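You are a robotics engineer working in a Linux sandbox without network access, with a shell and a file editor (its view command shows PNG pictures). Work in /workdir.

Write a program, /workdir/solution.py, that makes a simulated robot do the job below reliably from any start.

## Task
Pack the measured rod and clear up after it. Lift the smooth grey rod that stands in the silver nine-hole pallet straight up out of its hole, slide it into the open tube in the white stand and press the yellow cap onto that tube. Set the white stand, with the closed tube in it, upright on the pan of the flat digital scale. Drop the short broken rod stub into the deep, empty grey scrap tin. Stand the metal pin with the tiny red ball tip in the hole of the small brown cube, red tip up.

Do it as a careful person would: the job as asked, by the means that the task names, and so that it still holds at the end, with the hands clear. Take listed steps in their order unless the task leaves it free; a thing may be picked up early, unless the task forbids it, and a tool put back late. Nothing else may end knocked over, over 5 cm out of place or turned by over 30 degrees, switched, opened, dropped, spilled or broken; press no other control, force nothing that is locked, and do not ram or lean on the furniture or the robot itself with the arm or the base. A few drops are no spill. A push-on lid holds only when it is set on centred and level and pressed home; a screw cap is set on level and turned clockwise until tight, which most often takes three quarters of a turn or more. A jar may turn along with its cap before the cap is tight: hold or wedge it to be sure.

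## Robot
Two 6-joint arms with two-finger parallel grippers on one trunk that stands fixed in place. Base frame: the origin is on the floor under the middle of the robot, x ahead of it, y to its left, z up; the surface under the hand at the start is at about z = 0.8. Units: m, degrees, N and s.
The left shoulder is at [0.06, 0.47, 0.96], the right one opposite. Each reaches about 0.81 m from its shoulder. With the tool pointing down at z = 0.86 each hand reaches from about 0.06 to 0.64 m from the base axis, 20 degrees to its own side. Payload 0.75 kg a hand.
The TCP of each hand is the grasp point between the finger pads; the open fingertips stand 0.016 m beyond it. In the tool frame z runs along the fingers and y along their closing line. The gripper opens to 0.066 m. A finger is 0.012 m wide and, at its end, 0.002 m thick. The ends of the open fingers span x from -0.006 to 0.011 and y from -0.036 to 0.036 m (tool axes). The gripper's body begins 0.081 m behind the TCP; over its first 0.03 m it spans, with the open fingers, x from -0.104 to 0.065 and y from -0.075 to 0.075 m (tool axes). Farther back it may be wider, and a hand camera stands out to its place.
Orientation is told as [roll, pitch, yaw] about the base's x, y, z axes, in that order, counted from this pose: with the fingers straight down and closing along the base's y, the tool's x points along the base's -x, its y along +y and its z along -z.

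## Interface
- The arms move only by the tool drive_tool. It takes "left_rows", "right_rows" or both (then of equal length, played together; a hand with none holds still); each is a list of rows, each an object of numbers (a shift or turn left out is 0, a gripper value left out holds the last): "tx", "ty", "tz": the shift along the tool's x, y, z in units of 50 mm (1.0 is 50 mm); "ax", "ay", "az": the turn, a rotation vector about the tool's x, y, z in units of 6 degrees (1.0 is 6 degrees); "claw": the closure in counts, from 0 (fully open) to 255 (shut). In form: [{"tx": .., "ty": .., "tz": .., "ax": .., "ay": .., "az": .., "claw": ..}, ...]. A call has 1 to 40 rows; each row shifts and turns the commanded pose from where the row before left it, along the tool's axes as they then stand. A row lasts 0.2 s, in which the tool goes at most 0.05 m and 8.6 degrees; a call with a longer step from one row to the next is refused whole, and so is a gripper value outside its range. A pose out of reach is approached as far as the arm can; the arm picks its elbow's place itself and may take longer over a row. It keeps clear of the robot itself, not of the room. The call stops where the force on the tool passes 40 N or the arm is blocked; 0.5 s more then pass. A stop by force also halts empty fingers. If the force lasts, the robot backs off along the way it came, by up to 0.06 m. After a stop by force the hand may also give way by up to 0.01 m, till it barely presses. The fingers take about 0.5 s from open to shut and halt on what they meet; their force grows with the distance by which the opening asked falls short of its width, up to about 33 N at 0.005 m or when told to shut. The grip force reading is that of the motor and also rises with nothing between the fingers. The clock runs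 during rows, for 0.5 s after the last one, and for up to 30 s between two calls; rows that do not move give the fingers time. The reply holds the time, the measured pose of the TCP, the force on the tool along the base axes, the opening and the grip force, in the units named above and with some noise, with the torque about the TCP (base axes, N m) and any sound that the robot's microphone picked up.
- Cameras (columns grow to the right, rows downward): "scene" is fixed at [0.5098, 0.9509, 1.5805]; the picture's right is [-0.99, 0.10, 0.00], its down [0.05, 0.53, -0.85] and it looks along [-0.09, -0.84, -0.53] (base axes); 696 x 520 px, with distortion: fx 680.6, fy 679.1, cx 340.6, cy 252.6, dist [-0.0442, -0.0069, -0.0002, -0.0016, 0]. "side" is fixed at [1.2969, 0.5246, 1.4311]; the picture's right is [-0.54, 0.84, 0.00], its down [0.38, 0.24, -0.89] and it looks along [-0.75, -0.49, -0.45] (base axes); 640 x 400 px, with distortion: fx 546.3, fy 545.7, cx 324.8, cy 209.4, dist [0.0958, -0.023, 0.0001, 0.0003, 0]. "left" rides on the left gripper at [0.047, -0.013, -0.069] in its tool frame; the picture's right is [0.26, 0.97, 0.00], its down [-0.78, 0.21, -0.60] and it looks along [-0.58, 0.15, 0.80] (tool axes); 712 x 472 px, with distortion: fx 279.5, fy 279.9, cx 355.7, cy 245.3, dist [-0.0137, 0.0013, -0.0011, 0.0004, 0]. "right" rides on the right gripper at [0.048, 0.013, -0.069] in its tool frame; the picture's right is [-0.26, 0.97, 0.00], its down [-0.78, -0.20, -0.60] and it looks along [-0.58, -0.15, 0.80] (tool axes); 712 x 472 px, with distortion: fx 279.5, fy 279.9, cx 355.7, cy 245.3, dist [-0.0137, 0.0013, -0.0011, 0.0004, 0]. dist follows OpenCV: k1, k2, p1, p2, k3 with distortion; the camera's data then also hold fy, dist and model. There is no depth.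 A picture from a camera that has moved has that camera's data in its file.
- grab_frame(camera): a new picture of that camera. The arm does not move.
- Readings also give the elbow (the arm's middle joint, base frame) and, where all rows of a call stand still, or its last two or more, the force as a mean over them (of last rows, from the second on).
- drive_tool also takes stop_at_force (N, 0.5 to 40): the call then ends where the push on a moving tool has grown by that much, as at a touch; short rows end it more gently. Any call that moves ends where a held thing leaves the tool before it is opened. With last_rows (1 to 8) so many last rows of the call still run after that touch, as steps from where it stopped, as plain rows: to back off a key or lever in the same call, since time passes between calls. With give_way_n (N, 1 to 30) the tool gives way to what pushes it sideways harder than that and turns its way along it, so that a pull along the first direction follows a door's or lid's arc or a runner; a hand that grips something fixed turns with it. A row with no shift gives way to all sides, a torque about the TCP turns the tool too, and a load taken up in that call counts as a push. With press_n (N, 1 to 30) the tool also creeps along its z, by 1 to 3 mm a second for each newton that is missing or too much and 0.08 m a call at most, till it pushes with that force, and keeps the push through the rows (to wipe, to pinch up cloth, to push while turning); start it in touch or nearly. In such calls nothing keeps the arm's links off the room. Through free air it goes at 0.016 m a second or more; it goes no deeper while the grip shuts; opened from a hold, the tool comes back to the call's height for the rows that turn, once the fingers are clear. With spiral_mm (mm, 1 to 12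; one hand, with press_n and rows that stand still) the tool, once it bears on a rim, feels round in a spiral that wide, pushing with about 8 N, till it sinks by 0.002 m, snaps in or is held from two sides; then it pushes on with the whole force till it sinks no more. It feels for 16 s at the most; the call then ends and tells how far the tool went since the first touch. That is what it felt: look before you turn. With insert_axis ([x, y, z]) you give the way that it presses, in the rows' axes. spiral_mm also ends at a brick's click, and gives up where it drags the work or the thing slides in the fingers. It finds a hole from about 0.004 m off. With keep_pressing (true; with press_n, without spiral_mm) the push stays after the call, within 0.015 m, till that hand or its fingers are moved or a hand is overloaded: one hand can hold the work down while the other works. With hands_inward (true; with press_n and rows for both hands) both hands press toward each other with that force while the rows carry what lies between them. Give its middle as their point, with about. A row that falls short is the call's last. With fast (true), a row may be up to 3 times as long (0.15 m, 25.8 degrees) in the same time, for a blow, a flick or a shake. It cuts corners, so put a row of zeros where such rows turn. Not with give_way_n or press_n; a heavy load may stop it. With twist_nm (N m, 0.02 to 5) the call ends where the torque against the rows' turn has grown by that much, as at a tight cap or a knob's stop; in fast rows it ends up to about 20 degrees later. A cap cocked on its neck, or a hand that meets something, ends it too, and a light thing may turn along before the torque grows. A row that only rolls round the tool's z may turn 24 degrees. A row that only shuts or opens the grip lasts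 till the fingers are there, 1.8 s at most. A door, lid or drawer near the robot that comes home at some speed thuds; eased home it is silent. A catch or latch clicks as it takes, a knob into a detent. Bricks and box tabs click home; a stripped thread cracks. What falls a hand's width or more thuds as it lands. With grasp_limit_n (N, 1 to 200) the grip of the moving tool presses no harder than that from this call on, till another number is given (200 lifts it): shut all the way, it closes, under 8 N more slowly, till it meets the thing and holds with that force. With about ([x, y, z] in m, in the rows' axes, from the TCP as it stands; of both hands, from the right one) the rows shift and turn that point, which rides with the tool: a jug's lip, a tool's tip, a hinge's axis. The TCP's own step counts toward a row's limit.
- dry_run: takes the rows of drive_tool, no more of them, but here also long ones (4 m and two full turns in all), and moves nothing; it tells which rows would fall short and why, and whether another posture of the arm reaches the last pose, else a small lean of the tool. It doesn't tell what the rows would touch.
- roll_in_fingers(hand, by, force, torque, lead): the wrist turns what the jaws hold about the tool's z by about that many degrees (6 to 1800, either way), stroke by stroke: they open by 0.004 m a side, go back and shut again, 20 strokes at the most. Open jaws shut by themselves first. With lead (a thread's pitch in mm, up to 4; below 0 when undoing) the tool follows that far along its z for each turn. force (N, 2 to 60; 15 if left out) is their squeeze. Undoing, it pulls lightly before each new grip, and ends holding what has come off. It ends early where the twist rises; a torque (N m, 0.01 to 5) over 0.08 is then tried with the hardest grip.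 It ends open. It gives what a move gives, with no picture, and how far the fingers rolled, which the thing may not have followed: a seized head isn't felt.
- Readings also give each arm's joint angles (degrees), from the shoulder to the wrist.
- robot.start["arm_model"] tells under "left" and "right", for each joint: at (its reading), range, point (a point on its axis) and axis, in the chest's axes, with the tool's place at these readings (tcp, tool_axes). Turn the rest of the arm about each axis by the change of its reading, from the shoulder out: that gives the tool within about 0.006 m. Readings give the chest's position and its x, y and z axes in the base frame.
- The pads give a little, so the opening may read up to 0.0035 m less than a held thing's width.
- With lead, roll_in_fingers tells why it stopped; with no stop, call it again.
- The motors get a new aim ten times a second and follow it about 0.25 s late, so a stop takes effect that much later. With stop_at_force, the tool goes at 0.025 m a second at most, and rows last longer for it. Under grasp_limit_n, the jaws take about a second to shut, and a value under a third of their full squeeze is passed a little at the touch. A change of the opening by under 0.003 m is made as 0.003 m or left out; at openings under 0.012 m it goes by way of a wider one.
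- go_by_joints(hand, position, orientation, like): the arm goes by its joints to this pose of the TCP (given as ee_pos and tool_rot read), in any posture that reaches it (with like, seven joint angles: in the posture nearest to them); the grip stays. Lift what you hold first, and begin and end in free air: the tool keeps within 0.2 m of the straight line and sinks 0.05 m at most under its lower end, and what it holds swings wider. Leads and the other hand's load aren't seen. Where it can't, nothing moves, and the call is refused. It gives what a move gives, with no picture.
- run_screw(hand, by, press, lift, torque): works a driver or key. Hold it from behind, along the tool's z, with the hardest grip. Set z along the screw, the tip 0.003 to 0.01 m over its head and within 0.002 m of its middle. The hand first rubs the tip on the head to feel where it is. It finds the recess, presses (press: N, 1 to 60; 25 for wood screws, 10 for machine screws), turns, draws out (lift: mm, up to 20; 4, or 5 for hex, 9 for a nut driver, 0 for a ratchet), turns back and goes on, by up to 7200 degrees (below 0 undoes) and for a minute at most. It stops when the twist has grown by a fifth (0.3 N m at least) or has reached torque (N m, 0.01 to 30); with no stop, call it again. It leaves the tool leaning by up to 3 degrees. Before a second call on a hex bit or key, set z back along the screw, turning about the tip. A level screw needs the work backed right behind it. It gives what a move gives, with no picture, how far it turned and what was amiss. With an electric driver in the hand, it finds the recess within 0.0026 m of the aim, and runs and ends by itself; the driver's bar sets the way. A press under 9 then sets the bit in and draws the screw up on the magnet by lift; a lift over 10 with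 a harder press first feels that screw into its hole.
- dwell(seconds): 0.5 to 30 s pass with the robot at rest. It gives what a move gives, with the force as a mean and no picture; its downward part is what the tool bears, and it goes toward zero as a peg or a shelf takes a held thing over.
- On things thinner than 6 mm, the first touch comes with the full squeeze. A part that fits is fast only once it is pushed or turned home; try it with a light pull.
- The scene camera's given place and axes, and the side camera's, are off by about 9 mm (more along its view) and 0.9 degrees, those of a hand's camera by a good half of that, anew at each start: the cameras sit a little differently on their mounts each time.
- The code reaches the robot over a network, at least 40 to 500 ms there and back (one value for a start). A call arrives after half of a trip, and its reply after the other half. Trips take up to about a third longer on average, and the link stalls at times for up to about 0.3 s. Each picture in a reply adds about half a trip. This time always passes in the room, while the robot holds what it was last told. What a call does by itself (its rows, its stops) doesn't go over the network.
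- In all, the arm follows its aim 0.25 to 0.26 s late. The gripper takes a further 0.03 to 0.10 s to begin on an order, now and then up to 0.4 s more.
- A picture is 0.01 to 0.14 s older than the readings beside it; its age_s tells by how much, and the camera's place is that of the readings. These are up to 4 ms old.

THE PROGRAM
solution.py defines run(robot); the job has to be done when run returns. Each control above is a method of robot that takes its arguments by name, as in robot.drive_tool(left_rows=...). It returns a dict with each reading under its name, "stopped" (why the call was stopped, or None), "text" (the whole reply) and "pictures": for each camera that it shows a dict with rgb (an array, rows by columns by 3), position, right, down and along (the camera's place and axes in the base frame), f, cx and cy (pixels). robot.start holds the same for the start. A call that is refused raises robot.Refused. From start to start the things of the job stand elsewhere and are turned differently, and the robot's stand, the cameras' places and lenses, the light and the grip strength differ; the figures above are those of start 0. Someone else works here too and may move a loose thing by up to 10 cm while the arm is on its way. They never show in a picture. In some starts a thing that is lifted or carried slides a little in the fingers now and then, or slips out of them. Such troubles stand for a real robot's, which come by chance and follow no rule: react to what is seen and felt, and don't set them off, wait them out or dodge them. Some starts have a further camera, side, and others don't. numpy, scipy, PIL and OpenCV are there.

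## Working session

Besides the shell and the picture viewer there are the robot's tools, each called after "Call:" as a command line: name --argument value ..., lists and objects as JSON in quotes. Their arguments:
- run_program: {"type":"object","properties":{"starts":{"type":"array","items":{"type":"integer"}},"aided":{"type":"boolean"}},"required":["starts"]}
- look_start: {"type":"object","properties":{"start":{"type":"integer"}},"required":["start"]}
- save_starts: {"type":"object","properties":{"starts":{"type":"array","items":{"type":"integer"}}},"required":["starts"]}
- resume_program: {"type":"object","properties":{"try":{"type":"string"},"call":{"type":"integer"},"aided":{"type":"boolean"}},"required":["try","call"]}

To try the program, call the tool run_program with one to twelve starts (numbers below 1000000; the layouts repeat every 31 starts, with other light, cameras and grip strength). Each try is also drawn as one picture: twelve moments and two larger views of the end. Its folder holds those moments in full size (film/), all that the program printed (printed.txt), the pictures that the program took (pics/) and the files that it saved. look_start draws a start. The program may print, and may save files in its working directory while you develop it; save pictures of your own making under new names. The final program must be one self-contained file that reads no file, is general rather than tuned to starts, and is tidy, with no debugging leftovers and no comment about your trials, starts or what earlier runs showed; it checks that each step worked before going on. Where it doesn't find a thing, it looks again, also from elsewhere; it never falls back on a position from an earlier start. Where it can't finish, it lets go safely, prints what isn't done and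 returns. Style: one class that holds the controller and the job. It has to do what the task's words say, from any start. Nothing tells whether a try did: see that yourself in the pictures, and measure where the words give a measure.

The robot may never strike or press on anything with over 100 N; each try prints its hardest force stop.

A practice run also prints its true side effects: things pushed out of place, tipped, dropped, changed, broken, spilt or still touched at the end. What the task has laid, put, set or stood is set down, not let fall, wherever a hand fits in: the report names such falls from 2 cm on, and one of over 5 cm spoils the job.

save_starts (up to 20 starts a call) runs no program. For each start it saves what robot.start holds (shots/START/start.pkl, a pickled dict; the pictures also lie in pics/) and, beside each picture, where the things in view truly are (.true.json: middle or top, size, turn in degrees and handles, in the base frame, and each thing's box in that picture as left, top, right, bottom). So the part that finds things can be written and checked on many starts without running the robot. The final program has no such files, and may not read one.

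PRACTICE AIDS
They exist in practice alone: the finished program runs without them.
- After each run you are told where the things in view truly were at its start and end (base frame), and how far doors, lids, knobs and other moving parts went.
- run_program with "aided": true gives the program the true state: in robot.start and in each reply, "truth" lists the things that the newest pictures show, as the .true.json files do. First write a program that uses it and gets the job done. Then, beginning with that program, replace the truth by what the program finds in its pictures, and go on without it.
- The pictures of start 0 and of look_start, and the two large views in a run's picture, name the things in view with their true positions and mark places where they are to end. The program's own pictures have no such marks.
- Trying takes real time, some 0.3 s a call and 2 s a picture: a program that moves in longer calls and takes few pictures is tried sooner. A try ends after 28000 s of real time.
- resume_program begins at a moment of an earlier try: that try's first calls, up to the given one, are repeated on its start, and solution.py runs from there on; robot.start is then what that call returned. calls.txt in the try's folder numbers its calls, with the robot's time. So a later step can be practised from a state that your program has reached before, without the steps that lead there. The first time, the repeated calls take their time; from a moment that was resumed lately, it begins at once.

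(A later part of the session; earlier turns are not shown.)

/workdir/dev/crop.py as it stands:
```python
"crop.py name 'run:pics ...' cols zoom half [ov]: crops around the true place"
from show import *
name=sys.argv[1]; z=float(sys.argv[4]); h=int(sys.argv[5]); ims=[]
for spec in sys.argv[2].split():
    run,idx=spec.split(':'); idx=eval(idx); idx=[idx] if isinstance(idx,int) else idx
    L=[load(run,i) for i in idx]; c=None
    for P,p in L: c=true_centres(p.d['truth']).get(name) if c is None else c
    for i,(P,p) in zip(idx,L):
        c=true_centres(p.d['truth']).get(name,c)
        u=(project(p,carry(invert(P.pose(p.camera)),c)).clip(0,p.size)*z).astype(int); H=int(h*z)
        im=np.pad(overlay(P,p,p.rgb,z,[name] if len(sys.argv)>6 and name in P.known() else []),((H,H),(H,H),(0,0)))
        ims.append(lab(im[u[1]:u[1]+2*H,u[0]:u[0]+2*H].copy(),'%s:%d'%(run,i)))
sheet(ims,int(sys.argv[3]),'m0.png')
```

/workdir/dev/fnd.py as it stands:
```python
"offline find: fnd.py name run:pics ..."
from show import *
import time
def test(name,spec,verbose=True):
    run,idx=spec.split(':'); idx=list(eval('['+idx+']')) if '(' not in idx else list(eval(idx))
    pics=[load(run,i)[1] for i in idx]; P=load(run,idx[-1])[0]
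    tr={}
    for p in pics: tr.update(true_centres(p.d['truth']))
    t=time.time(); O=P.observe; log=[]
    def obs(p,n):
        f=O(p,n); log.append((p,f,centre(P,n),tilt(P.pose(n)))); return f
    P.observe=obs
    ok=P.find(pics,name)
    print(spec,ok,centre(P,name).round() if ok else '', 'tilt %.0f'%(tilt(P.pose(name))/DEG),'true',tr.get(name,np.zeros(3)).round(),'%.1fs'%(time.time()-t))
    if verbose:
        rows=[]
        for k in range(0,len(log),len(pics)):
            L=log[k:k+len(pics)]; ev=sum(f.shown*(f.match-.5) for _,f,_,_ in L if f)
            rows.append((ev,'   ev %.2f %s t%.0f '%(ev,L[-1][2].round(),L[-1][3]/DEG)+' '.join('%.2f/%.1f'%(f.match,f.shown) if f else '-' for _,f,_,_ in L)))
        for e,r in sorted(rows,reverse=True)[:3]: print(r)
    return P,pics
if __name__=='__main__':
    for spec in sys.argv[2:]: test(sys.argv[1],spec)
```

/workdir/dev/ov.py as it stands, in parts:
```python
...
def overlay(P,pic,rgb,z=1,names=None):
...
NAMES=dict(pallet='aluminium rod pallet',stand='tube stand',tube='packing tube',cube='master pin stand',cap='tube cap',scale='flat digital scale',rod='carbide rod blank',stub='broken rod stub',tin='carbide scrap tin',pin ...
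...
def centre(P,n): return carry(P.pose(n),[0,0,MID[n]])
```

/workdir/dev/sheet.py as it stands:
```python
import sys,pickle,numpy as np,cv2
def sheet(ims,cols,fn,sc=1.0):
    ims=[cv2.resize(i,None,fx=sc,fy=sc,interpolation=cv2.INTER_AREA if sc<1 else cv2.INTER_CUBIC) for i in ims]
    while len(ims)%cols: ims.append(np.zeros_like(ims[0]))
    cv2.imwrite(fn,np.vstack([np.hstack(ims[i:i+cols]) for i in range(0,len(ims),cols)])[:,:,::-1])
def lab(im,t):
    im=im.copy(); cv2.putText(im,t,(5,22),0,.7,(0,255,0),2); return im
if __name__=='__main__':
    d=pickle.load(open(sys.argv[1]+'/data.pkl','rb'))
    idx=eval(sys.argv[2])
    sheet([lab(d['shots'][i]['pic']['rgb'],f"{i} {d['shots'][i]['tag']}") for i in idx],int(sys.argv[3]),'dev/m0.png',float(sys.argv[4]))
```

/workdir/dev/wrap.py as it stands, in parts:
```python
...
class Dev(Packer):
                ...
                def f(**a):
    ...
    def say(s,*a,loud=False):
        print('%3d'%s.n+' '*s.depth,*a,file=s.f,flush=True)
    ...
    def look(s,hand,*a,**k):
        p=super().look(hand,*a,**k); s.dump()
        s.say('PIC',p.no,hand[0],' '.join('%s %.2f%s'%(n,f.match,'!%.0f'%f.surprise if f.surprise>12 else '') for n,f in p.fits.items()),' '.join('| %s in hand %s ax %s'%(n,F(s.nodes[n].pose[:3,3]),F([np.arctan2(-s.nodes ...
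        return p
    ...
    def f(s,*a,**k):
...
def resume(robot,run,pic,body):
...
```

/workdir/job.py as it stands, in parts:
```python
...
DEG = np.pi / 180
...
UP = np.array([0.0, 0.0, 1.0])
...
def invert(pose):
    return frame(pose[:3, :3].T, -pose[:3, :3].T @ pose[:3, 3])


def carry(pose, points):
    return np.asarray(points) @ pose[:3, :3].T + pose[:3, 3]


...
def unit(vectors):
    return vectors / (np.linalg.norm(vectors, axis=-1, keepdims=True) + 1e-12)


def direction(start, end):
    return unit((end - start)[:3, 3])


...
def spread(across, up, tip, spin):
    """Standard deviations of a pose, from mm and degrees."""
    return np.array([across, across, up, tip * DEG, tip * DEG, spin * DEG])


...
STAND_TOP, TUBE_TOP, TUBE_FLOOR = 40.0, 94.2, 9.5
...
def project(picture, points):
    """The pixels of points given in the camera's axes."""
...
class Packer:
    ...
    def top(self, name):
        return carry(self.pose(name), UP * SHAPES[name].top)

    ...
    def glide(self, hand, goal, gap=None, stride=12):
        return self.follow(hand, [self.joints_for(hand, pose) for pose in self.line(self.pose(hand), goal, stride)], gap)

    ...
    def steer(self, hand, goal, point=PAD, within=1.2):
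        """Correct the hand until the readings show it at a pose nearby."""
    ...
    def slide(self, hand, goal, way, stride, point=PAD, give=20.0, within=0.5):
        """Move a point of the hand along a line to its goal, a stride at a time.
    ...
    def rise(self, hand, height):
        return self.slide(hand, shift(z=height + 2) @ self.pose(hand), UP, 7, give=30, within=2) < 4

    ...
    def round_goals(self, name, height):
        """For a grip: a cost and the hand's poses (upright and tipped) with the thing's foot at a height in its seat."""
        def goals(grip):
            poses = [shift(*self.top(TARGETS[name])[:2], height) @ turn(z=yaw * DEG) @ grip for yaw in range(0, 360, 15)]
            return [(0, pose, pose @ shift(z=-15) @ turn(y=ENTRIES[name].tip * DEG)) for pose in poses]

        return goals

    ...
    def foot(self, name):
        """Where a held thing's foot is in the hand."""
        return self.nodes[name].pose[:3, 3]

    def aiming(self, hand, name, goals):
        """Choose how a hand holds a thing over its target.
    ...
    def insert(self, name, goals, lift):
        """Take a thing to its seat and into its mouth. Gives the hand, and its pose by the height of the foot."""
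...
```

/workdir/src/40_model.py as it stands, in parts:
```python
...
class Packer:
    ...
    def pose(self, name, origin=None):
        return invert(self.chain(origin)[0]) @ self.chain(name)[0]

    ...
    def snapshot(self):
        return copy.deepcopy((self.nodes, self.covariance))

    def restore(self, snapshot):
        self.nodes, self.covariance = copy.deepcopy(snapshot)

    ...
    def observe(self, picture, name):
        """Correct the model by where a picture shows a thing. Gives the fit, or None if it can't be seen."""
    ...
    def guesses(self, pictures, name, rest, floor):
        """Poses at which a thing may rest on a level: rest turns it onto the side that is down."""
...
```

View /workdir/dev/m0.png

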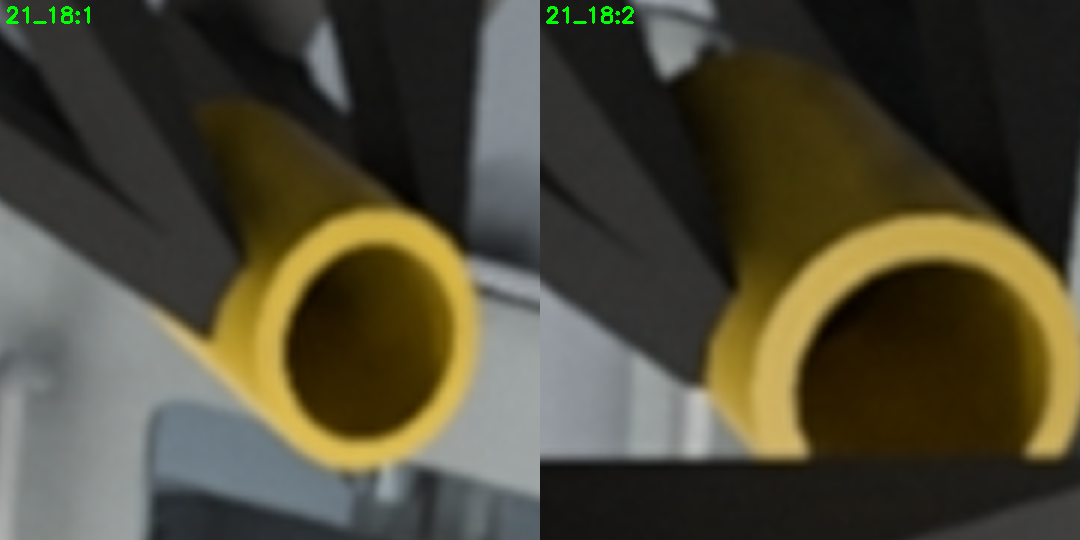

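```bash
cd /workdir/dev; cat > capx.py <<'EOF'
"cap entry experiments"
from wrap import *
def trial(s,hand,aim,label,route):
    name,target,rim='cap','tube',TUBE_TOP
    way=unit(aim(rim)[:3,:3]@(s.foot(name)-s.nodes[hand+' camera'].pose[:3,3])*[1,1,0]); A=np.array([way,np.cross(UP,way),UP]); out=[]
    at=lambda past,over,tip:aim(rim+over,past*way,np.cross(UP,way)*tip*DEG)
    height=lambda:s.pose(name)[2,3]-rim
    def note():
        v=A@(s.pose(name)[:3,3]-s.top(target)); T={x['name']:x for x in s.reply.get('truth') or []}
        out.append('%.1f,%.1f(%.0f/%s s%.1f)'%(v[0],v[2],(A@s.pose(name)[:3,2])[0]/DEG,T.get(NAMES[target],{}).get('tilt','?'),v[1]))
    tip=route[0][2]; s.snapped=False
    s.steer(hand,at(-1,21,tip),s.foot(name),1.5); last=(-1.5,12,tip)
    s.slide(hand,at(*last),-UP,3,s.foot(name),within=1.5); s.look(hand,target,name)
    for k,p in enumerate(route):
        if s.snapped: break
        if p[2]!=last[2]: s.glide(hand,at(*p),stride=1)
        else: s.slide(hand,at(*p),direction(at(*last),at(*p)),1.5,s.foot(name),give=4,within=0.7)
        last=p
        if k: note()
    h=height(); s.say('RESULT',label,'+' if h<-2.6 else '-',*out)
    if s.snapped: return False
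    s.rise(hand,20-h); p=s.look(hand,target,name)
    return not s.snapped and p.fits['tube'].match>.5
def series(s,hand,V,n):
    aim=s.aiming(hand,'cap',s.round_goals('cap',TUBE_TOP))
    for k in range(n):
        for label,route in V.items():
            if not trial(s,hand,aim,label,route): return s.say('RESULT ended')
H=[(-4.5,6,-16),(-2,1.5,-16)]
V=dict(A=H+[(2,.5,-16),(2.5,.2,-6),(5,-3,-6),(5,-4,0)],
       B=H+[(2,.5,-16),(2.5,0,-9),(4,-1,-9),(4.5,-2,-4),(5.5,-4,-4)],
       C=[(-3.5,5,-9),(-2,1.2,-9),(2,0,-9),(4,-2,-9),(4.5,-4,0)],
       D=H+[(2,.5,-16),(2.5,0,-3),(5,-4,-3)])
EOF
cat > ../solution.py <<'EOF'
import sys; sys.path.insert(0,'/workdir/dev')
from capx import *
def run(robot): resume(robot,'20_18',35,lambda s:series(s,'right',V,6))
EOF
```

```text
(no output)
```

Call:
resume_program --try "020_start18" --call 164 --aided true

```text
start 18: the program ran to its end; ended at 1302 s after 689 calls; force stops 0; side effects: tube/cap is still touched; picture: runs/022_start18/film.png
truly, at the start (base frame, m): carbide rod blank middle [0.519, -0.283, 0.894], turned -180.0 degrees; yellow cap packing tube top [0.55, -0.157, 0.809], turned -180.0 degrees; packing tube middle [0.55, -0.157, 0.85], turned -180.0 degrees; tube stand middle [0.55, -0.157, 0.82], turned -180.0 degrees; flat digital scale pan top [0.588, -0.007, 0.818], turned -90.0 degrees; broken rod stub middle [0.399, -0.025, 0.815], turned -101.0 degrees; carbide scrap tin middle [0.393, 0.129, 0.838], turned -88.0 degrees; ruby tipped master pin middle [0.455, -0.287, 0.869], turned -180.0 degrees; master pin stand bore top [0.37, -0.207, 0.808], turned -180.0 degrees; master pin stand middle [0.37, -0.207, 0.82], turned -180.0 degrees; aluminium rod pallet middle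 [0.482, -0.325, 0.833], turned -180.0 degrees; tube cap middle [0.42, -0.137, 0.814], turned -180.0 degrees; flat digital scale tare button middle [0.484, -0.062, 0.819], slid to -0.0 (shut 0.0, open 0.002); oil felt tin middle [0.38, 0.273, 0.808], turned -180.0 degrees; flat digital scale middle [0.57, -0.007, 0.809], turned -90.0 degrees; felt oiling block middle [0.39, 0.393, 0.812], turned -165.0 degrees
truly, at the end (base frame, m): carbide rod blank middle [0.554, -0.155, 0.86], turned 175.0 degrees; yellow cap packing tube top [0.553, -0.156, 0.809], turned 164.0 degrees; packing tube middle [0.553, -0.156, 0.85], turned 164.0 degrees; tube stand middle [0.553, -0.155, 0.82], turned -180.0 degrees; flat digital scale pan top [0.588, -0.007, 0.818], turned -90.0 degrees; broken rod stub middle [0.399, -0.025, 0.815], turned -101.0 degrees; carbide scrap tin middle [0.393, 0.129, 0.838], turned -88.0 degrees; ruby tipped master pin middle [0.454, -0.287, 0.869], turned 180.0 degrees; master pin stand bore top [0.37, -0.207, 0.808], turned -180.0 degrees; tube cap middle [0.556, -0.15, 0.929], turned -106.0 degrees; flat digital scale tare button middle [0.484, -0.062, 0.819], slid to -0.0 (shut 0.0, open 0.002); flat digital scale middle [0.57, -0.007, 0.809], turned -90.0 degrees; aluminium rod pallet middle [0.482, -0.325, 0.833], turned 180.0 degrees; master pin stand middle [0.37, -0.207, 0.82], turned -180.0 degrees; steel setting block middle [0.782, -0.182, 0.811], turned -180.0 degrees; rubber stamp middle [0.4, 0.5, 0.839], turned -100.0 degrees
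truly, parts that move: flat digital scale tare button slides from 0 (shut) to 2 (open) mm: -0 at the start, -0 to -0 on the way, -0 at the end
```

```bash
cd /workdir/dev; grep RESULT ../runs/022_start18/log.txt | cut -c12- | sort -s -k1,1; tail -2 ../runs/022_start18/log.txt | cut -c1-150
```

```text
A - -3.6,1.8(-16/1 s-1.0) 1.9,0.7(-16/2 s0.1) 1.6,0.8(-6/2 s0.5) 4.9,0.2(-6/4 s0.5) 7.0,-0.5(-1/5 s0.7)
A + -4.6,1.0(-16/2 s0.2) 1.8,0.1(-16/0 s-0.6) 2.5,-0.3(-6/0 s0.0) 7.3,-0.8(-6/4 s-0.9) 3.4,-5.0(0/1 s0.1)
A - -4.7,0.6(-16/2 s0.1) 3.0,0.6(-16/2 s-0.5) 3.2,1.9(-6/0 s-0.7) 8.8,0.5(-8/1 s-0.1) 3.6,-0.2(-0/2 s-0.2)
A - -3.5,1.4(-16/1 s0.2) 1.6,0.4(-16/1 s-0.2) 3.9,1.5(-6/0 s0.4) 9.3,1.3(-7/2 s0.3) 3.8,0.1(-0/2 s0.8)
A + -3.3,-0.2(-17/1 s1.1) 1.4,-0.4(-16/1 s0.1) 2.9,-1.3(-6/1 s-0.5) 4.9,-3.8(-6/3 s0.2) 5.1,-3.6(-0/3 s-0.1)
A + -1.1,2.6(-17/0 s-0.9) 2.3,0.7(-16/2 s0.0) 3.1,-0.6(-6/2 s0.6) 5.2,-3.6(-6/3 s0.6) 4.2,-3.4(-0/2 s-0.3)
B + -1.5,2.1(-16/0 s-0.7) 1.3,0.1(-16/2 s-0.5) 2.5,0.3(-9/2 s1.1) 4.0,0.5(-9/3 s0.9) 6.0,0.6(-4/5 s0.8) 9.0,-2.8(-5/6 s0.5)
B + -2.7,-0.1(-16/1 s-0.6) 1.6,0.4(-16/1 s-0.1) 1.6,0.0(-9/0 s0.0) 3.2,-1.6(-9/1 s1.0) 6.3,-0.7(-4/3 s-0.5) 6.7,-2.5(-4/4 s-0.6)
B + -2.8,1.6(-15/1 s0.2) 1.5,0.6(-15/1 s0.6) 3.4,-0.9(-9/1 s-0.4) 3.4,-0.9(-9/1 s-0.4) 4.5,-1.2(-4/2 s-0.2) 7.5,-3.7(-5/5 s-0.3)
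B + -3.5,0.7(-16/1 s-0.5) 2.1,1.4(-16/1 s0.5) 3.0,-0.1(-9/2 s0.9) 3.7,-0.3(-9/2 s0.9) 4.7,-0.5(-4/3 s0.2) 8.2,-3.4(-5/6 s0.3)
B + -1.9,1.5(-17/0 s-0.7) 1.2,-0.5(-16/1 s-0.4) 4.0,0.3(-9/2 s-0.0) 4.3,0.5(-9/3 s-0.0) 4.9,-2.6(-4/3 s0.8) 6.7,-2.9(-4/5 s0.7)
B + -1.4,2.3(-17/0 s-0.3) 1.5,0.5(-16/1 s-0.6) 3.1,-0.5(-9/2 s-0.7) 4.4,-0.8(-9/2 s-0.5) 4.3,-2.2(-4/2 s0.2) 5.2,-4.9(-4/3 s0.0)
C + -3.3,0.9(-9/0 s0.3) 1.3,-0.3(-9/0 s0.3) 3.5,-1.8(-9/1 s0.0) 3.7,-3.6(0/1 s0.2)
C + -4.0,-0.5(-9/1 s-0.1) 1.6,-0.9(-9/1 s0.6) 3.7,-1.5(-9/2 s0.5) 4.8,-4.7(0/2 s-1.0)
C - -1.4,13.2(-11/4 s-0.0) 1.7,1.2(-10/2 s0.3) 6.5,1.5(-10/3 s-0.1) 7.3,-0.1(-1/3 s-0.5)
C - -4.0,0.7(-9/0 s0.6) 1.8,-0.7(-9/1 s0.8) 3.1,-3.1(-9/2 s0.5) 5.0,-2.5(-0/3 s-0.2)
C + -2.3,1.6(-9/0 s-0.1) 1.3,-0.7(-9/1 s-0.2) 4.1,-2.2(-9/3 s0.1) 5.0,-4.4(0/3 s-1.2)
C + -2.0,1.3(-10/0 s-0.1) 1.7,-1.2(-9/1 s0.6) 4.0,-2.4(-9/2 s0.8) 4.6,-3.9(-0/2 s-0.6)
D - -3.2,1.8(-16/2 s-0.9) 1.6,0.9(-15/0 s-0.3) 2.9,1.1(-3/0 s1.1) 8.2,0.4(-5/0 s0.1)
D + -1.7,2.7(-16/1 s-0.9) 2.3,2.0(-15/1 s0.2) 3.0,-0.6(-3/1 s-1.0) 6.3,-3.8(-3/3 s-0.4)
D - -1.6,2.5(-16/0 s-0.5) 1.8,2.2(-16/0 s-0.1) 4.4,0.7(-3/1 s1.0) 6.0,0.9(-3/2 s0.7)
D - -3.5,0.2(-16/1 s-0.7) 1.4,0.6(-16/1 s0.2) 2.7,-0.6(-3/1 s0.8) 7.0,-2.0(-4/5 s-0.2)
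D + -2.8,-0.5(-16/1 s-0.3) 1.1,-0.5(-16/1 s-0.4) 2.3,-0.1(-3/1 s0.7) 5.6,-4.0(-3/3 s0.1)
D + -3.9,0.1(-16/1 s-0.4) 1.8,0.4(-15/1 s-0.1) 1.7,-1.0(-3/1 s1.6) 6.1,-3.0(-3/4 s1.9)
689 PIC 48 r scale 0.93 rod 0.62 stand 0.99 tube 0.89 cap 0.80 | cap in hand [8.0 0.2 20.4] ax [24.4 -0.7]
689 END t 1301.7 cpu 34
```

```bash
cd /workdir/dev; ./py show.py "20_19:10,17" 2 0.9; cp m0.png m1.png; W=170 ./lg 20_14 425 470 "^ *[0-9]* *\. " | cut -c1-150| head -50
```

```text
427 PIC 69 l scale 0.99 tin 0.87 
427 > find stub
427 < find True cpu 2.4
429 PIC 70 l stub 0.46 
431 PIC 71 l stub 0.42 
434 PIC 72 l cube 1.00 tin 0.84 stub 0.41 
437 PIC 73 r scale 1.00 tin 0.82 
440 PIC 74 l tin 0.84 
443 PIC 75 r scale 0.94 stand 0.54 cap 0.81 
443 > find stub
443 < find False cpu 4.4
446 PIC 76 l scale 1.00 stand 0.55 tin 0.89 cap 0.76 tube 0.73 
448 PIC 77 l tin 0.81 
451 PIC 78 r pallet 0.87 scale 1.00 cube 0.98 pin 0.75 
454 PIC 79 l scale 1.00 stand 0.84 
454 > find stub
454 < find False cpu 6.2
457 PIC 80 r pallet 0.94 scale 1.00 stand 0.67 cube 0.98 cap 0.96 tube 1.00 pin 0.81 
460 PIC 81 l 
463 PIC 82 r scale 1.00 stand 0.59 tin 0.81 
465 PIC 83 r pallet 0.94 scale 1.00 stand 0.50 cube 0.93 cap 0.82 tube 0.93 pin 0.72 
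468 PIC 84 l stand 0.91 
468 > find stub
468 < find False cpu 8.2
468 > find stub
468 < find False cpu 8.2
468 SETBACK the stub was not found.
468 > scrap_stub
468 > search stub
470 PIC 85 l 
```

View /workdir/dev/m1.png

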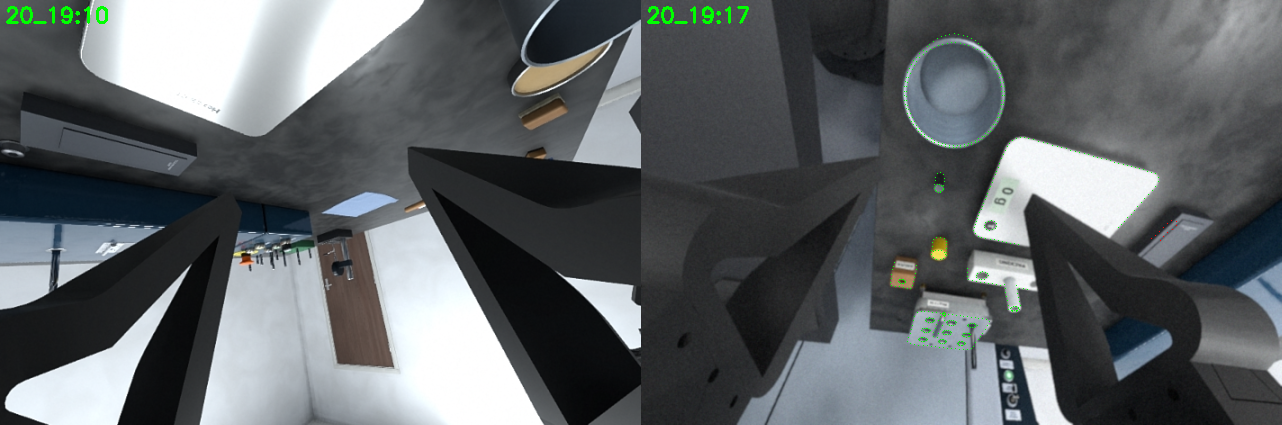

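```bash
cd /workdir/dev; W=170 ./lg 20_14 405 427 "^ *[0-9]* *\. " | cut -c1-150| tail -22; ./py crop.py stub "20_14:63,64,65,66,67,68,69,72" 4 3 45
```

```text
408 < slide 1.4 
413 PIC 63 l scale 0.99 stand 0.95 cap 0.94 tube 0.83 tin 0.89 
415 PIC 64 l scale 1.00 stand 0.82 cube 0.95 cap 0.77 tube 0.72 tin 0.94 
415 > find stub
415 < find False cpu 1.6
417 PIC 65 l scale 1.00 stand 0.41 tin 0.84 
417 > find stub
417 < find False cpu 2.0
417 > search stub
419 PIC 66 l scale 1.00 stand 0.70 tin 0.96 cap 1.00 tube 0.67 
422 PIC 67 l scale 0.97 tin 1.00 
424 PIC 68 l scale 1.00 cube 0.96 tin 0.83 
427 PIC 69 l scale 0.99 tin 0.87 
427 > find stub
427 < find True cpu 2.4
```

View /workdir/dev/m0.png

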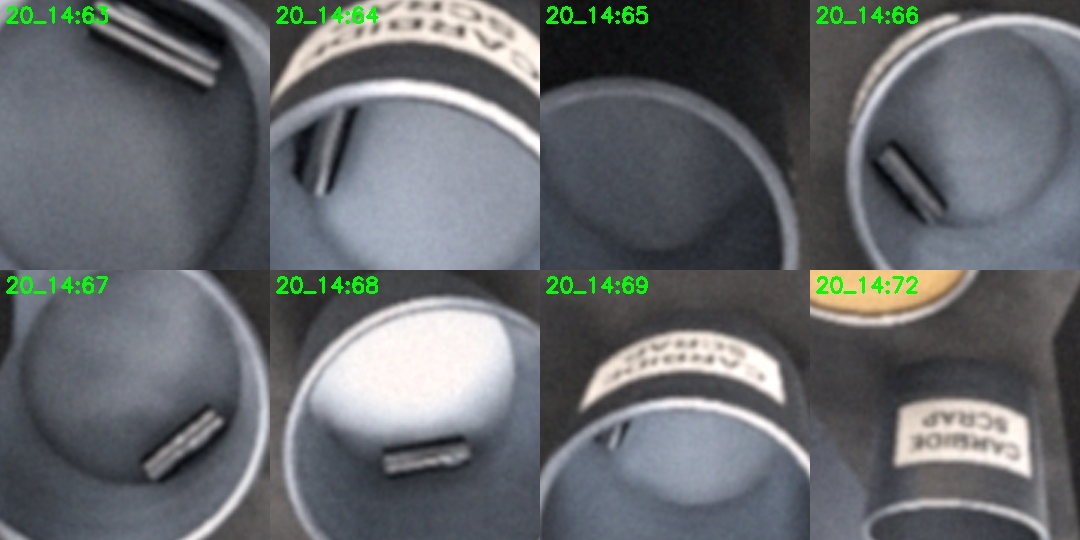

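```bash
cd /workdir/dev; ./py fnd.py stub "20_14:range(63,66)" "20_14:range(66,70)" "20_14:range(66,80)"; cat > /tmp/t.py <<'EOF'
from fnd import *
P,pics=test('stub','20_14:range(66,70)',False)
P.nodes['stub'].known=False
for g in P.guesses(pics,'stub',LYING,TIN_FLOOR):
    b=P.snapshot(); P.put('stub',None,g,spread(4,.2,.1,4)); print(centre(P,'stub').round(), [(round(f.match,2),round(f.shown,1)) if (f:=P.observe(p,'stub')) else None for p in pics],centre(P,'stub').round()); P.restore(b)
print(centre(P,'tin'))
EOF
cp /tmp/t.py t.py; ./py t.py
```

```text
20_14:range(63,66) False  tilt 11 true [370.  98.  10.] 2.4s
   ev 0.20 [469. -52.  24.] t90 0.78/0.6 0.50/1.0 0.52/1.0
   ev 0.16 [509. -44.  24.] t90 0.52/1.0 0.60/1.0 0.56/0.8
   ev 0.15 [356. 104.  10.] t90 0.68/1.0 0.44/0.4 -
20_14:range(66,70) True [380. 339.   6.] tilt 90 true [370.  98.  10.] 2.8s
   ev 0.37 [380. 339.   6.] t90 0.93/0.8 0.51/1.0 0.47/1.0 0.55/1.0
   ev 0.25 [361. 339.   6.] t90 - 0.73/1.0 0.56/1.0 0.47/1.0
   ev 0.22 [350. 109.  10.] t90 0.55/1.0 0.67/1.0 0.49/1.0 -
20_14:range(66,80) False  tilt 90 true [370.  98.  10.] 8.0s
   ev 0.22 [351. 108.  10.] t90 0.56/1.0 0.67/1.0 0.49/1.0 - - - - - - - 0.50/0.4 - - -
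   ev -0.21 [362. 332.   6.] t90 - 0.42/1.0 0.44/1.0 0.58/1.0 0.46/1.0 0.56/1.0 0.51/1.0 0.54/1.0 0.40/1.0 - - - - 0.37/1.0
   ev -0.22 [571. -33.  24.] t90 0.43/1.0 0.35/1.0 0.55/0.7 - - - - - - - 0.35/1.0 - - 0.61/1.0
20_14:range(66,70) True [380. 339.   6.] tilt 90 true [370.  98.  10.] 3.1s
[354. 106.  10.] [(np.float64(0.59), np.float64(1.0)), (np.float64(0.4), np.float64(1.0)), (np.float64(0.45), np.float64(1.0)), None] [354. 106.  10.]
[382. 114.  10.] [(np.float64(0.32), np.float64(0.8)), (np.float64(0.35), np.float64(1.0)), (np.float64(0.39), np.float64(1.0)), None] [382. 114.  10.]
[352.  74.  10.] [(np.float64(0.18), np.float64(1.0)), (np.float64(0.42), np.float64(0.9)), (np.float64(0.27), np.float64(1.0)), (np.float64(0.31), np.float64(1.0))] [352.  74.  10.]
[395.  68.  10.] [(np.float64(0.45), np.float64(1.0)), (np.float64(0.32), np.float64(1.0)), None, (np.float64(0.33), np.float64(0.5))] [395.  68.  10.]
[374.06288704  90.16475529  37.98688902]
```

```bash
cd /workdir/dev; grep STATE ../runs/020_start14/log.txt | sed -n '1p;4p;$p'; cat > t.py <<'EOF'
from fnd import *
P,pics=test('stub','20_14:range(66,70)',False)
P.nodes['stub'].known=False
g=P.guesses(pics,'stub',LYING,TIN_FLOOR)[0]; P.put('stub',None,g,spread(4,.2,.1,4)); ims=[]
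for p in pics[:3]:
    P.observe(p,'stub'); z=7; H=25*z
    u=(project(p,carry(invert(P.pose(p.camera)),centre(P,'stub')))*z).astype(int)
    ims.append(overlay(P,p,p.rgb,z,['stub'])[u[1]-H:u[1]+H,u[0]-H:u[0]+H].copy())
sheet(ims,3,'m0.png')
EOF
./py t.py
```

```text
 42 STATE pallet[468.0 -366.7 33.3] scale[555.0 -47.4 9.2] stand[537.8 -197.0 19.8] cube[359.0 -250.6 19.9] tin[373.7 90.2 38.2] cap[407.4 -179.8 13.8] tube[538.0 -197.4 49.9] rod[509.1 -324.0 93.9] pin[445.1 -329.6 69.2] stub[412.1 -10.5 14.7]
385 STATE pallet[468.2 -367.0 33.0] scale[555.7 -47.3 9.0] stand[565.6 -56.0 38.0] cube[359.3 -250.5 20.0] tin[374.4 90.2 38.2] cap[565.6 -55.4 119.1] tube[566.3 -55.3 68.0] rod[566.7 -54.7 77.5] pin[445.2 -329.7 69.1] stub[412.4 -10.5 14.8]
626 STATE pallet[468.2 -366.9 33.0] scale[555.6 -47.4 9.1] stand[566.0 -56.4 37.9] cube[356.5 -253.8 20.2] tin[374.3 90.2 38.0] cap[566.2 -55.6 119.1] tube[566.5 -55.5 67.9] rod[566.7 -55.0 77.3] pin[356.5 -254.0 52.2]
20_14:range(66,70) True [380. 339.   6.] tilt 90 true [370.  98.  10.] 3.1s
```

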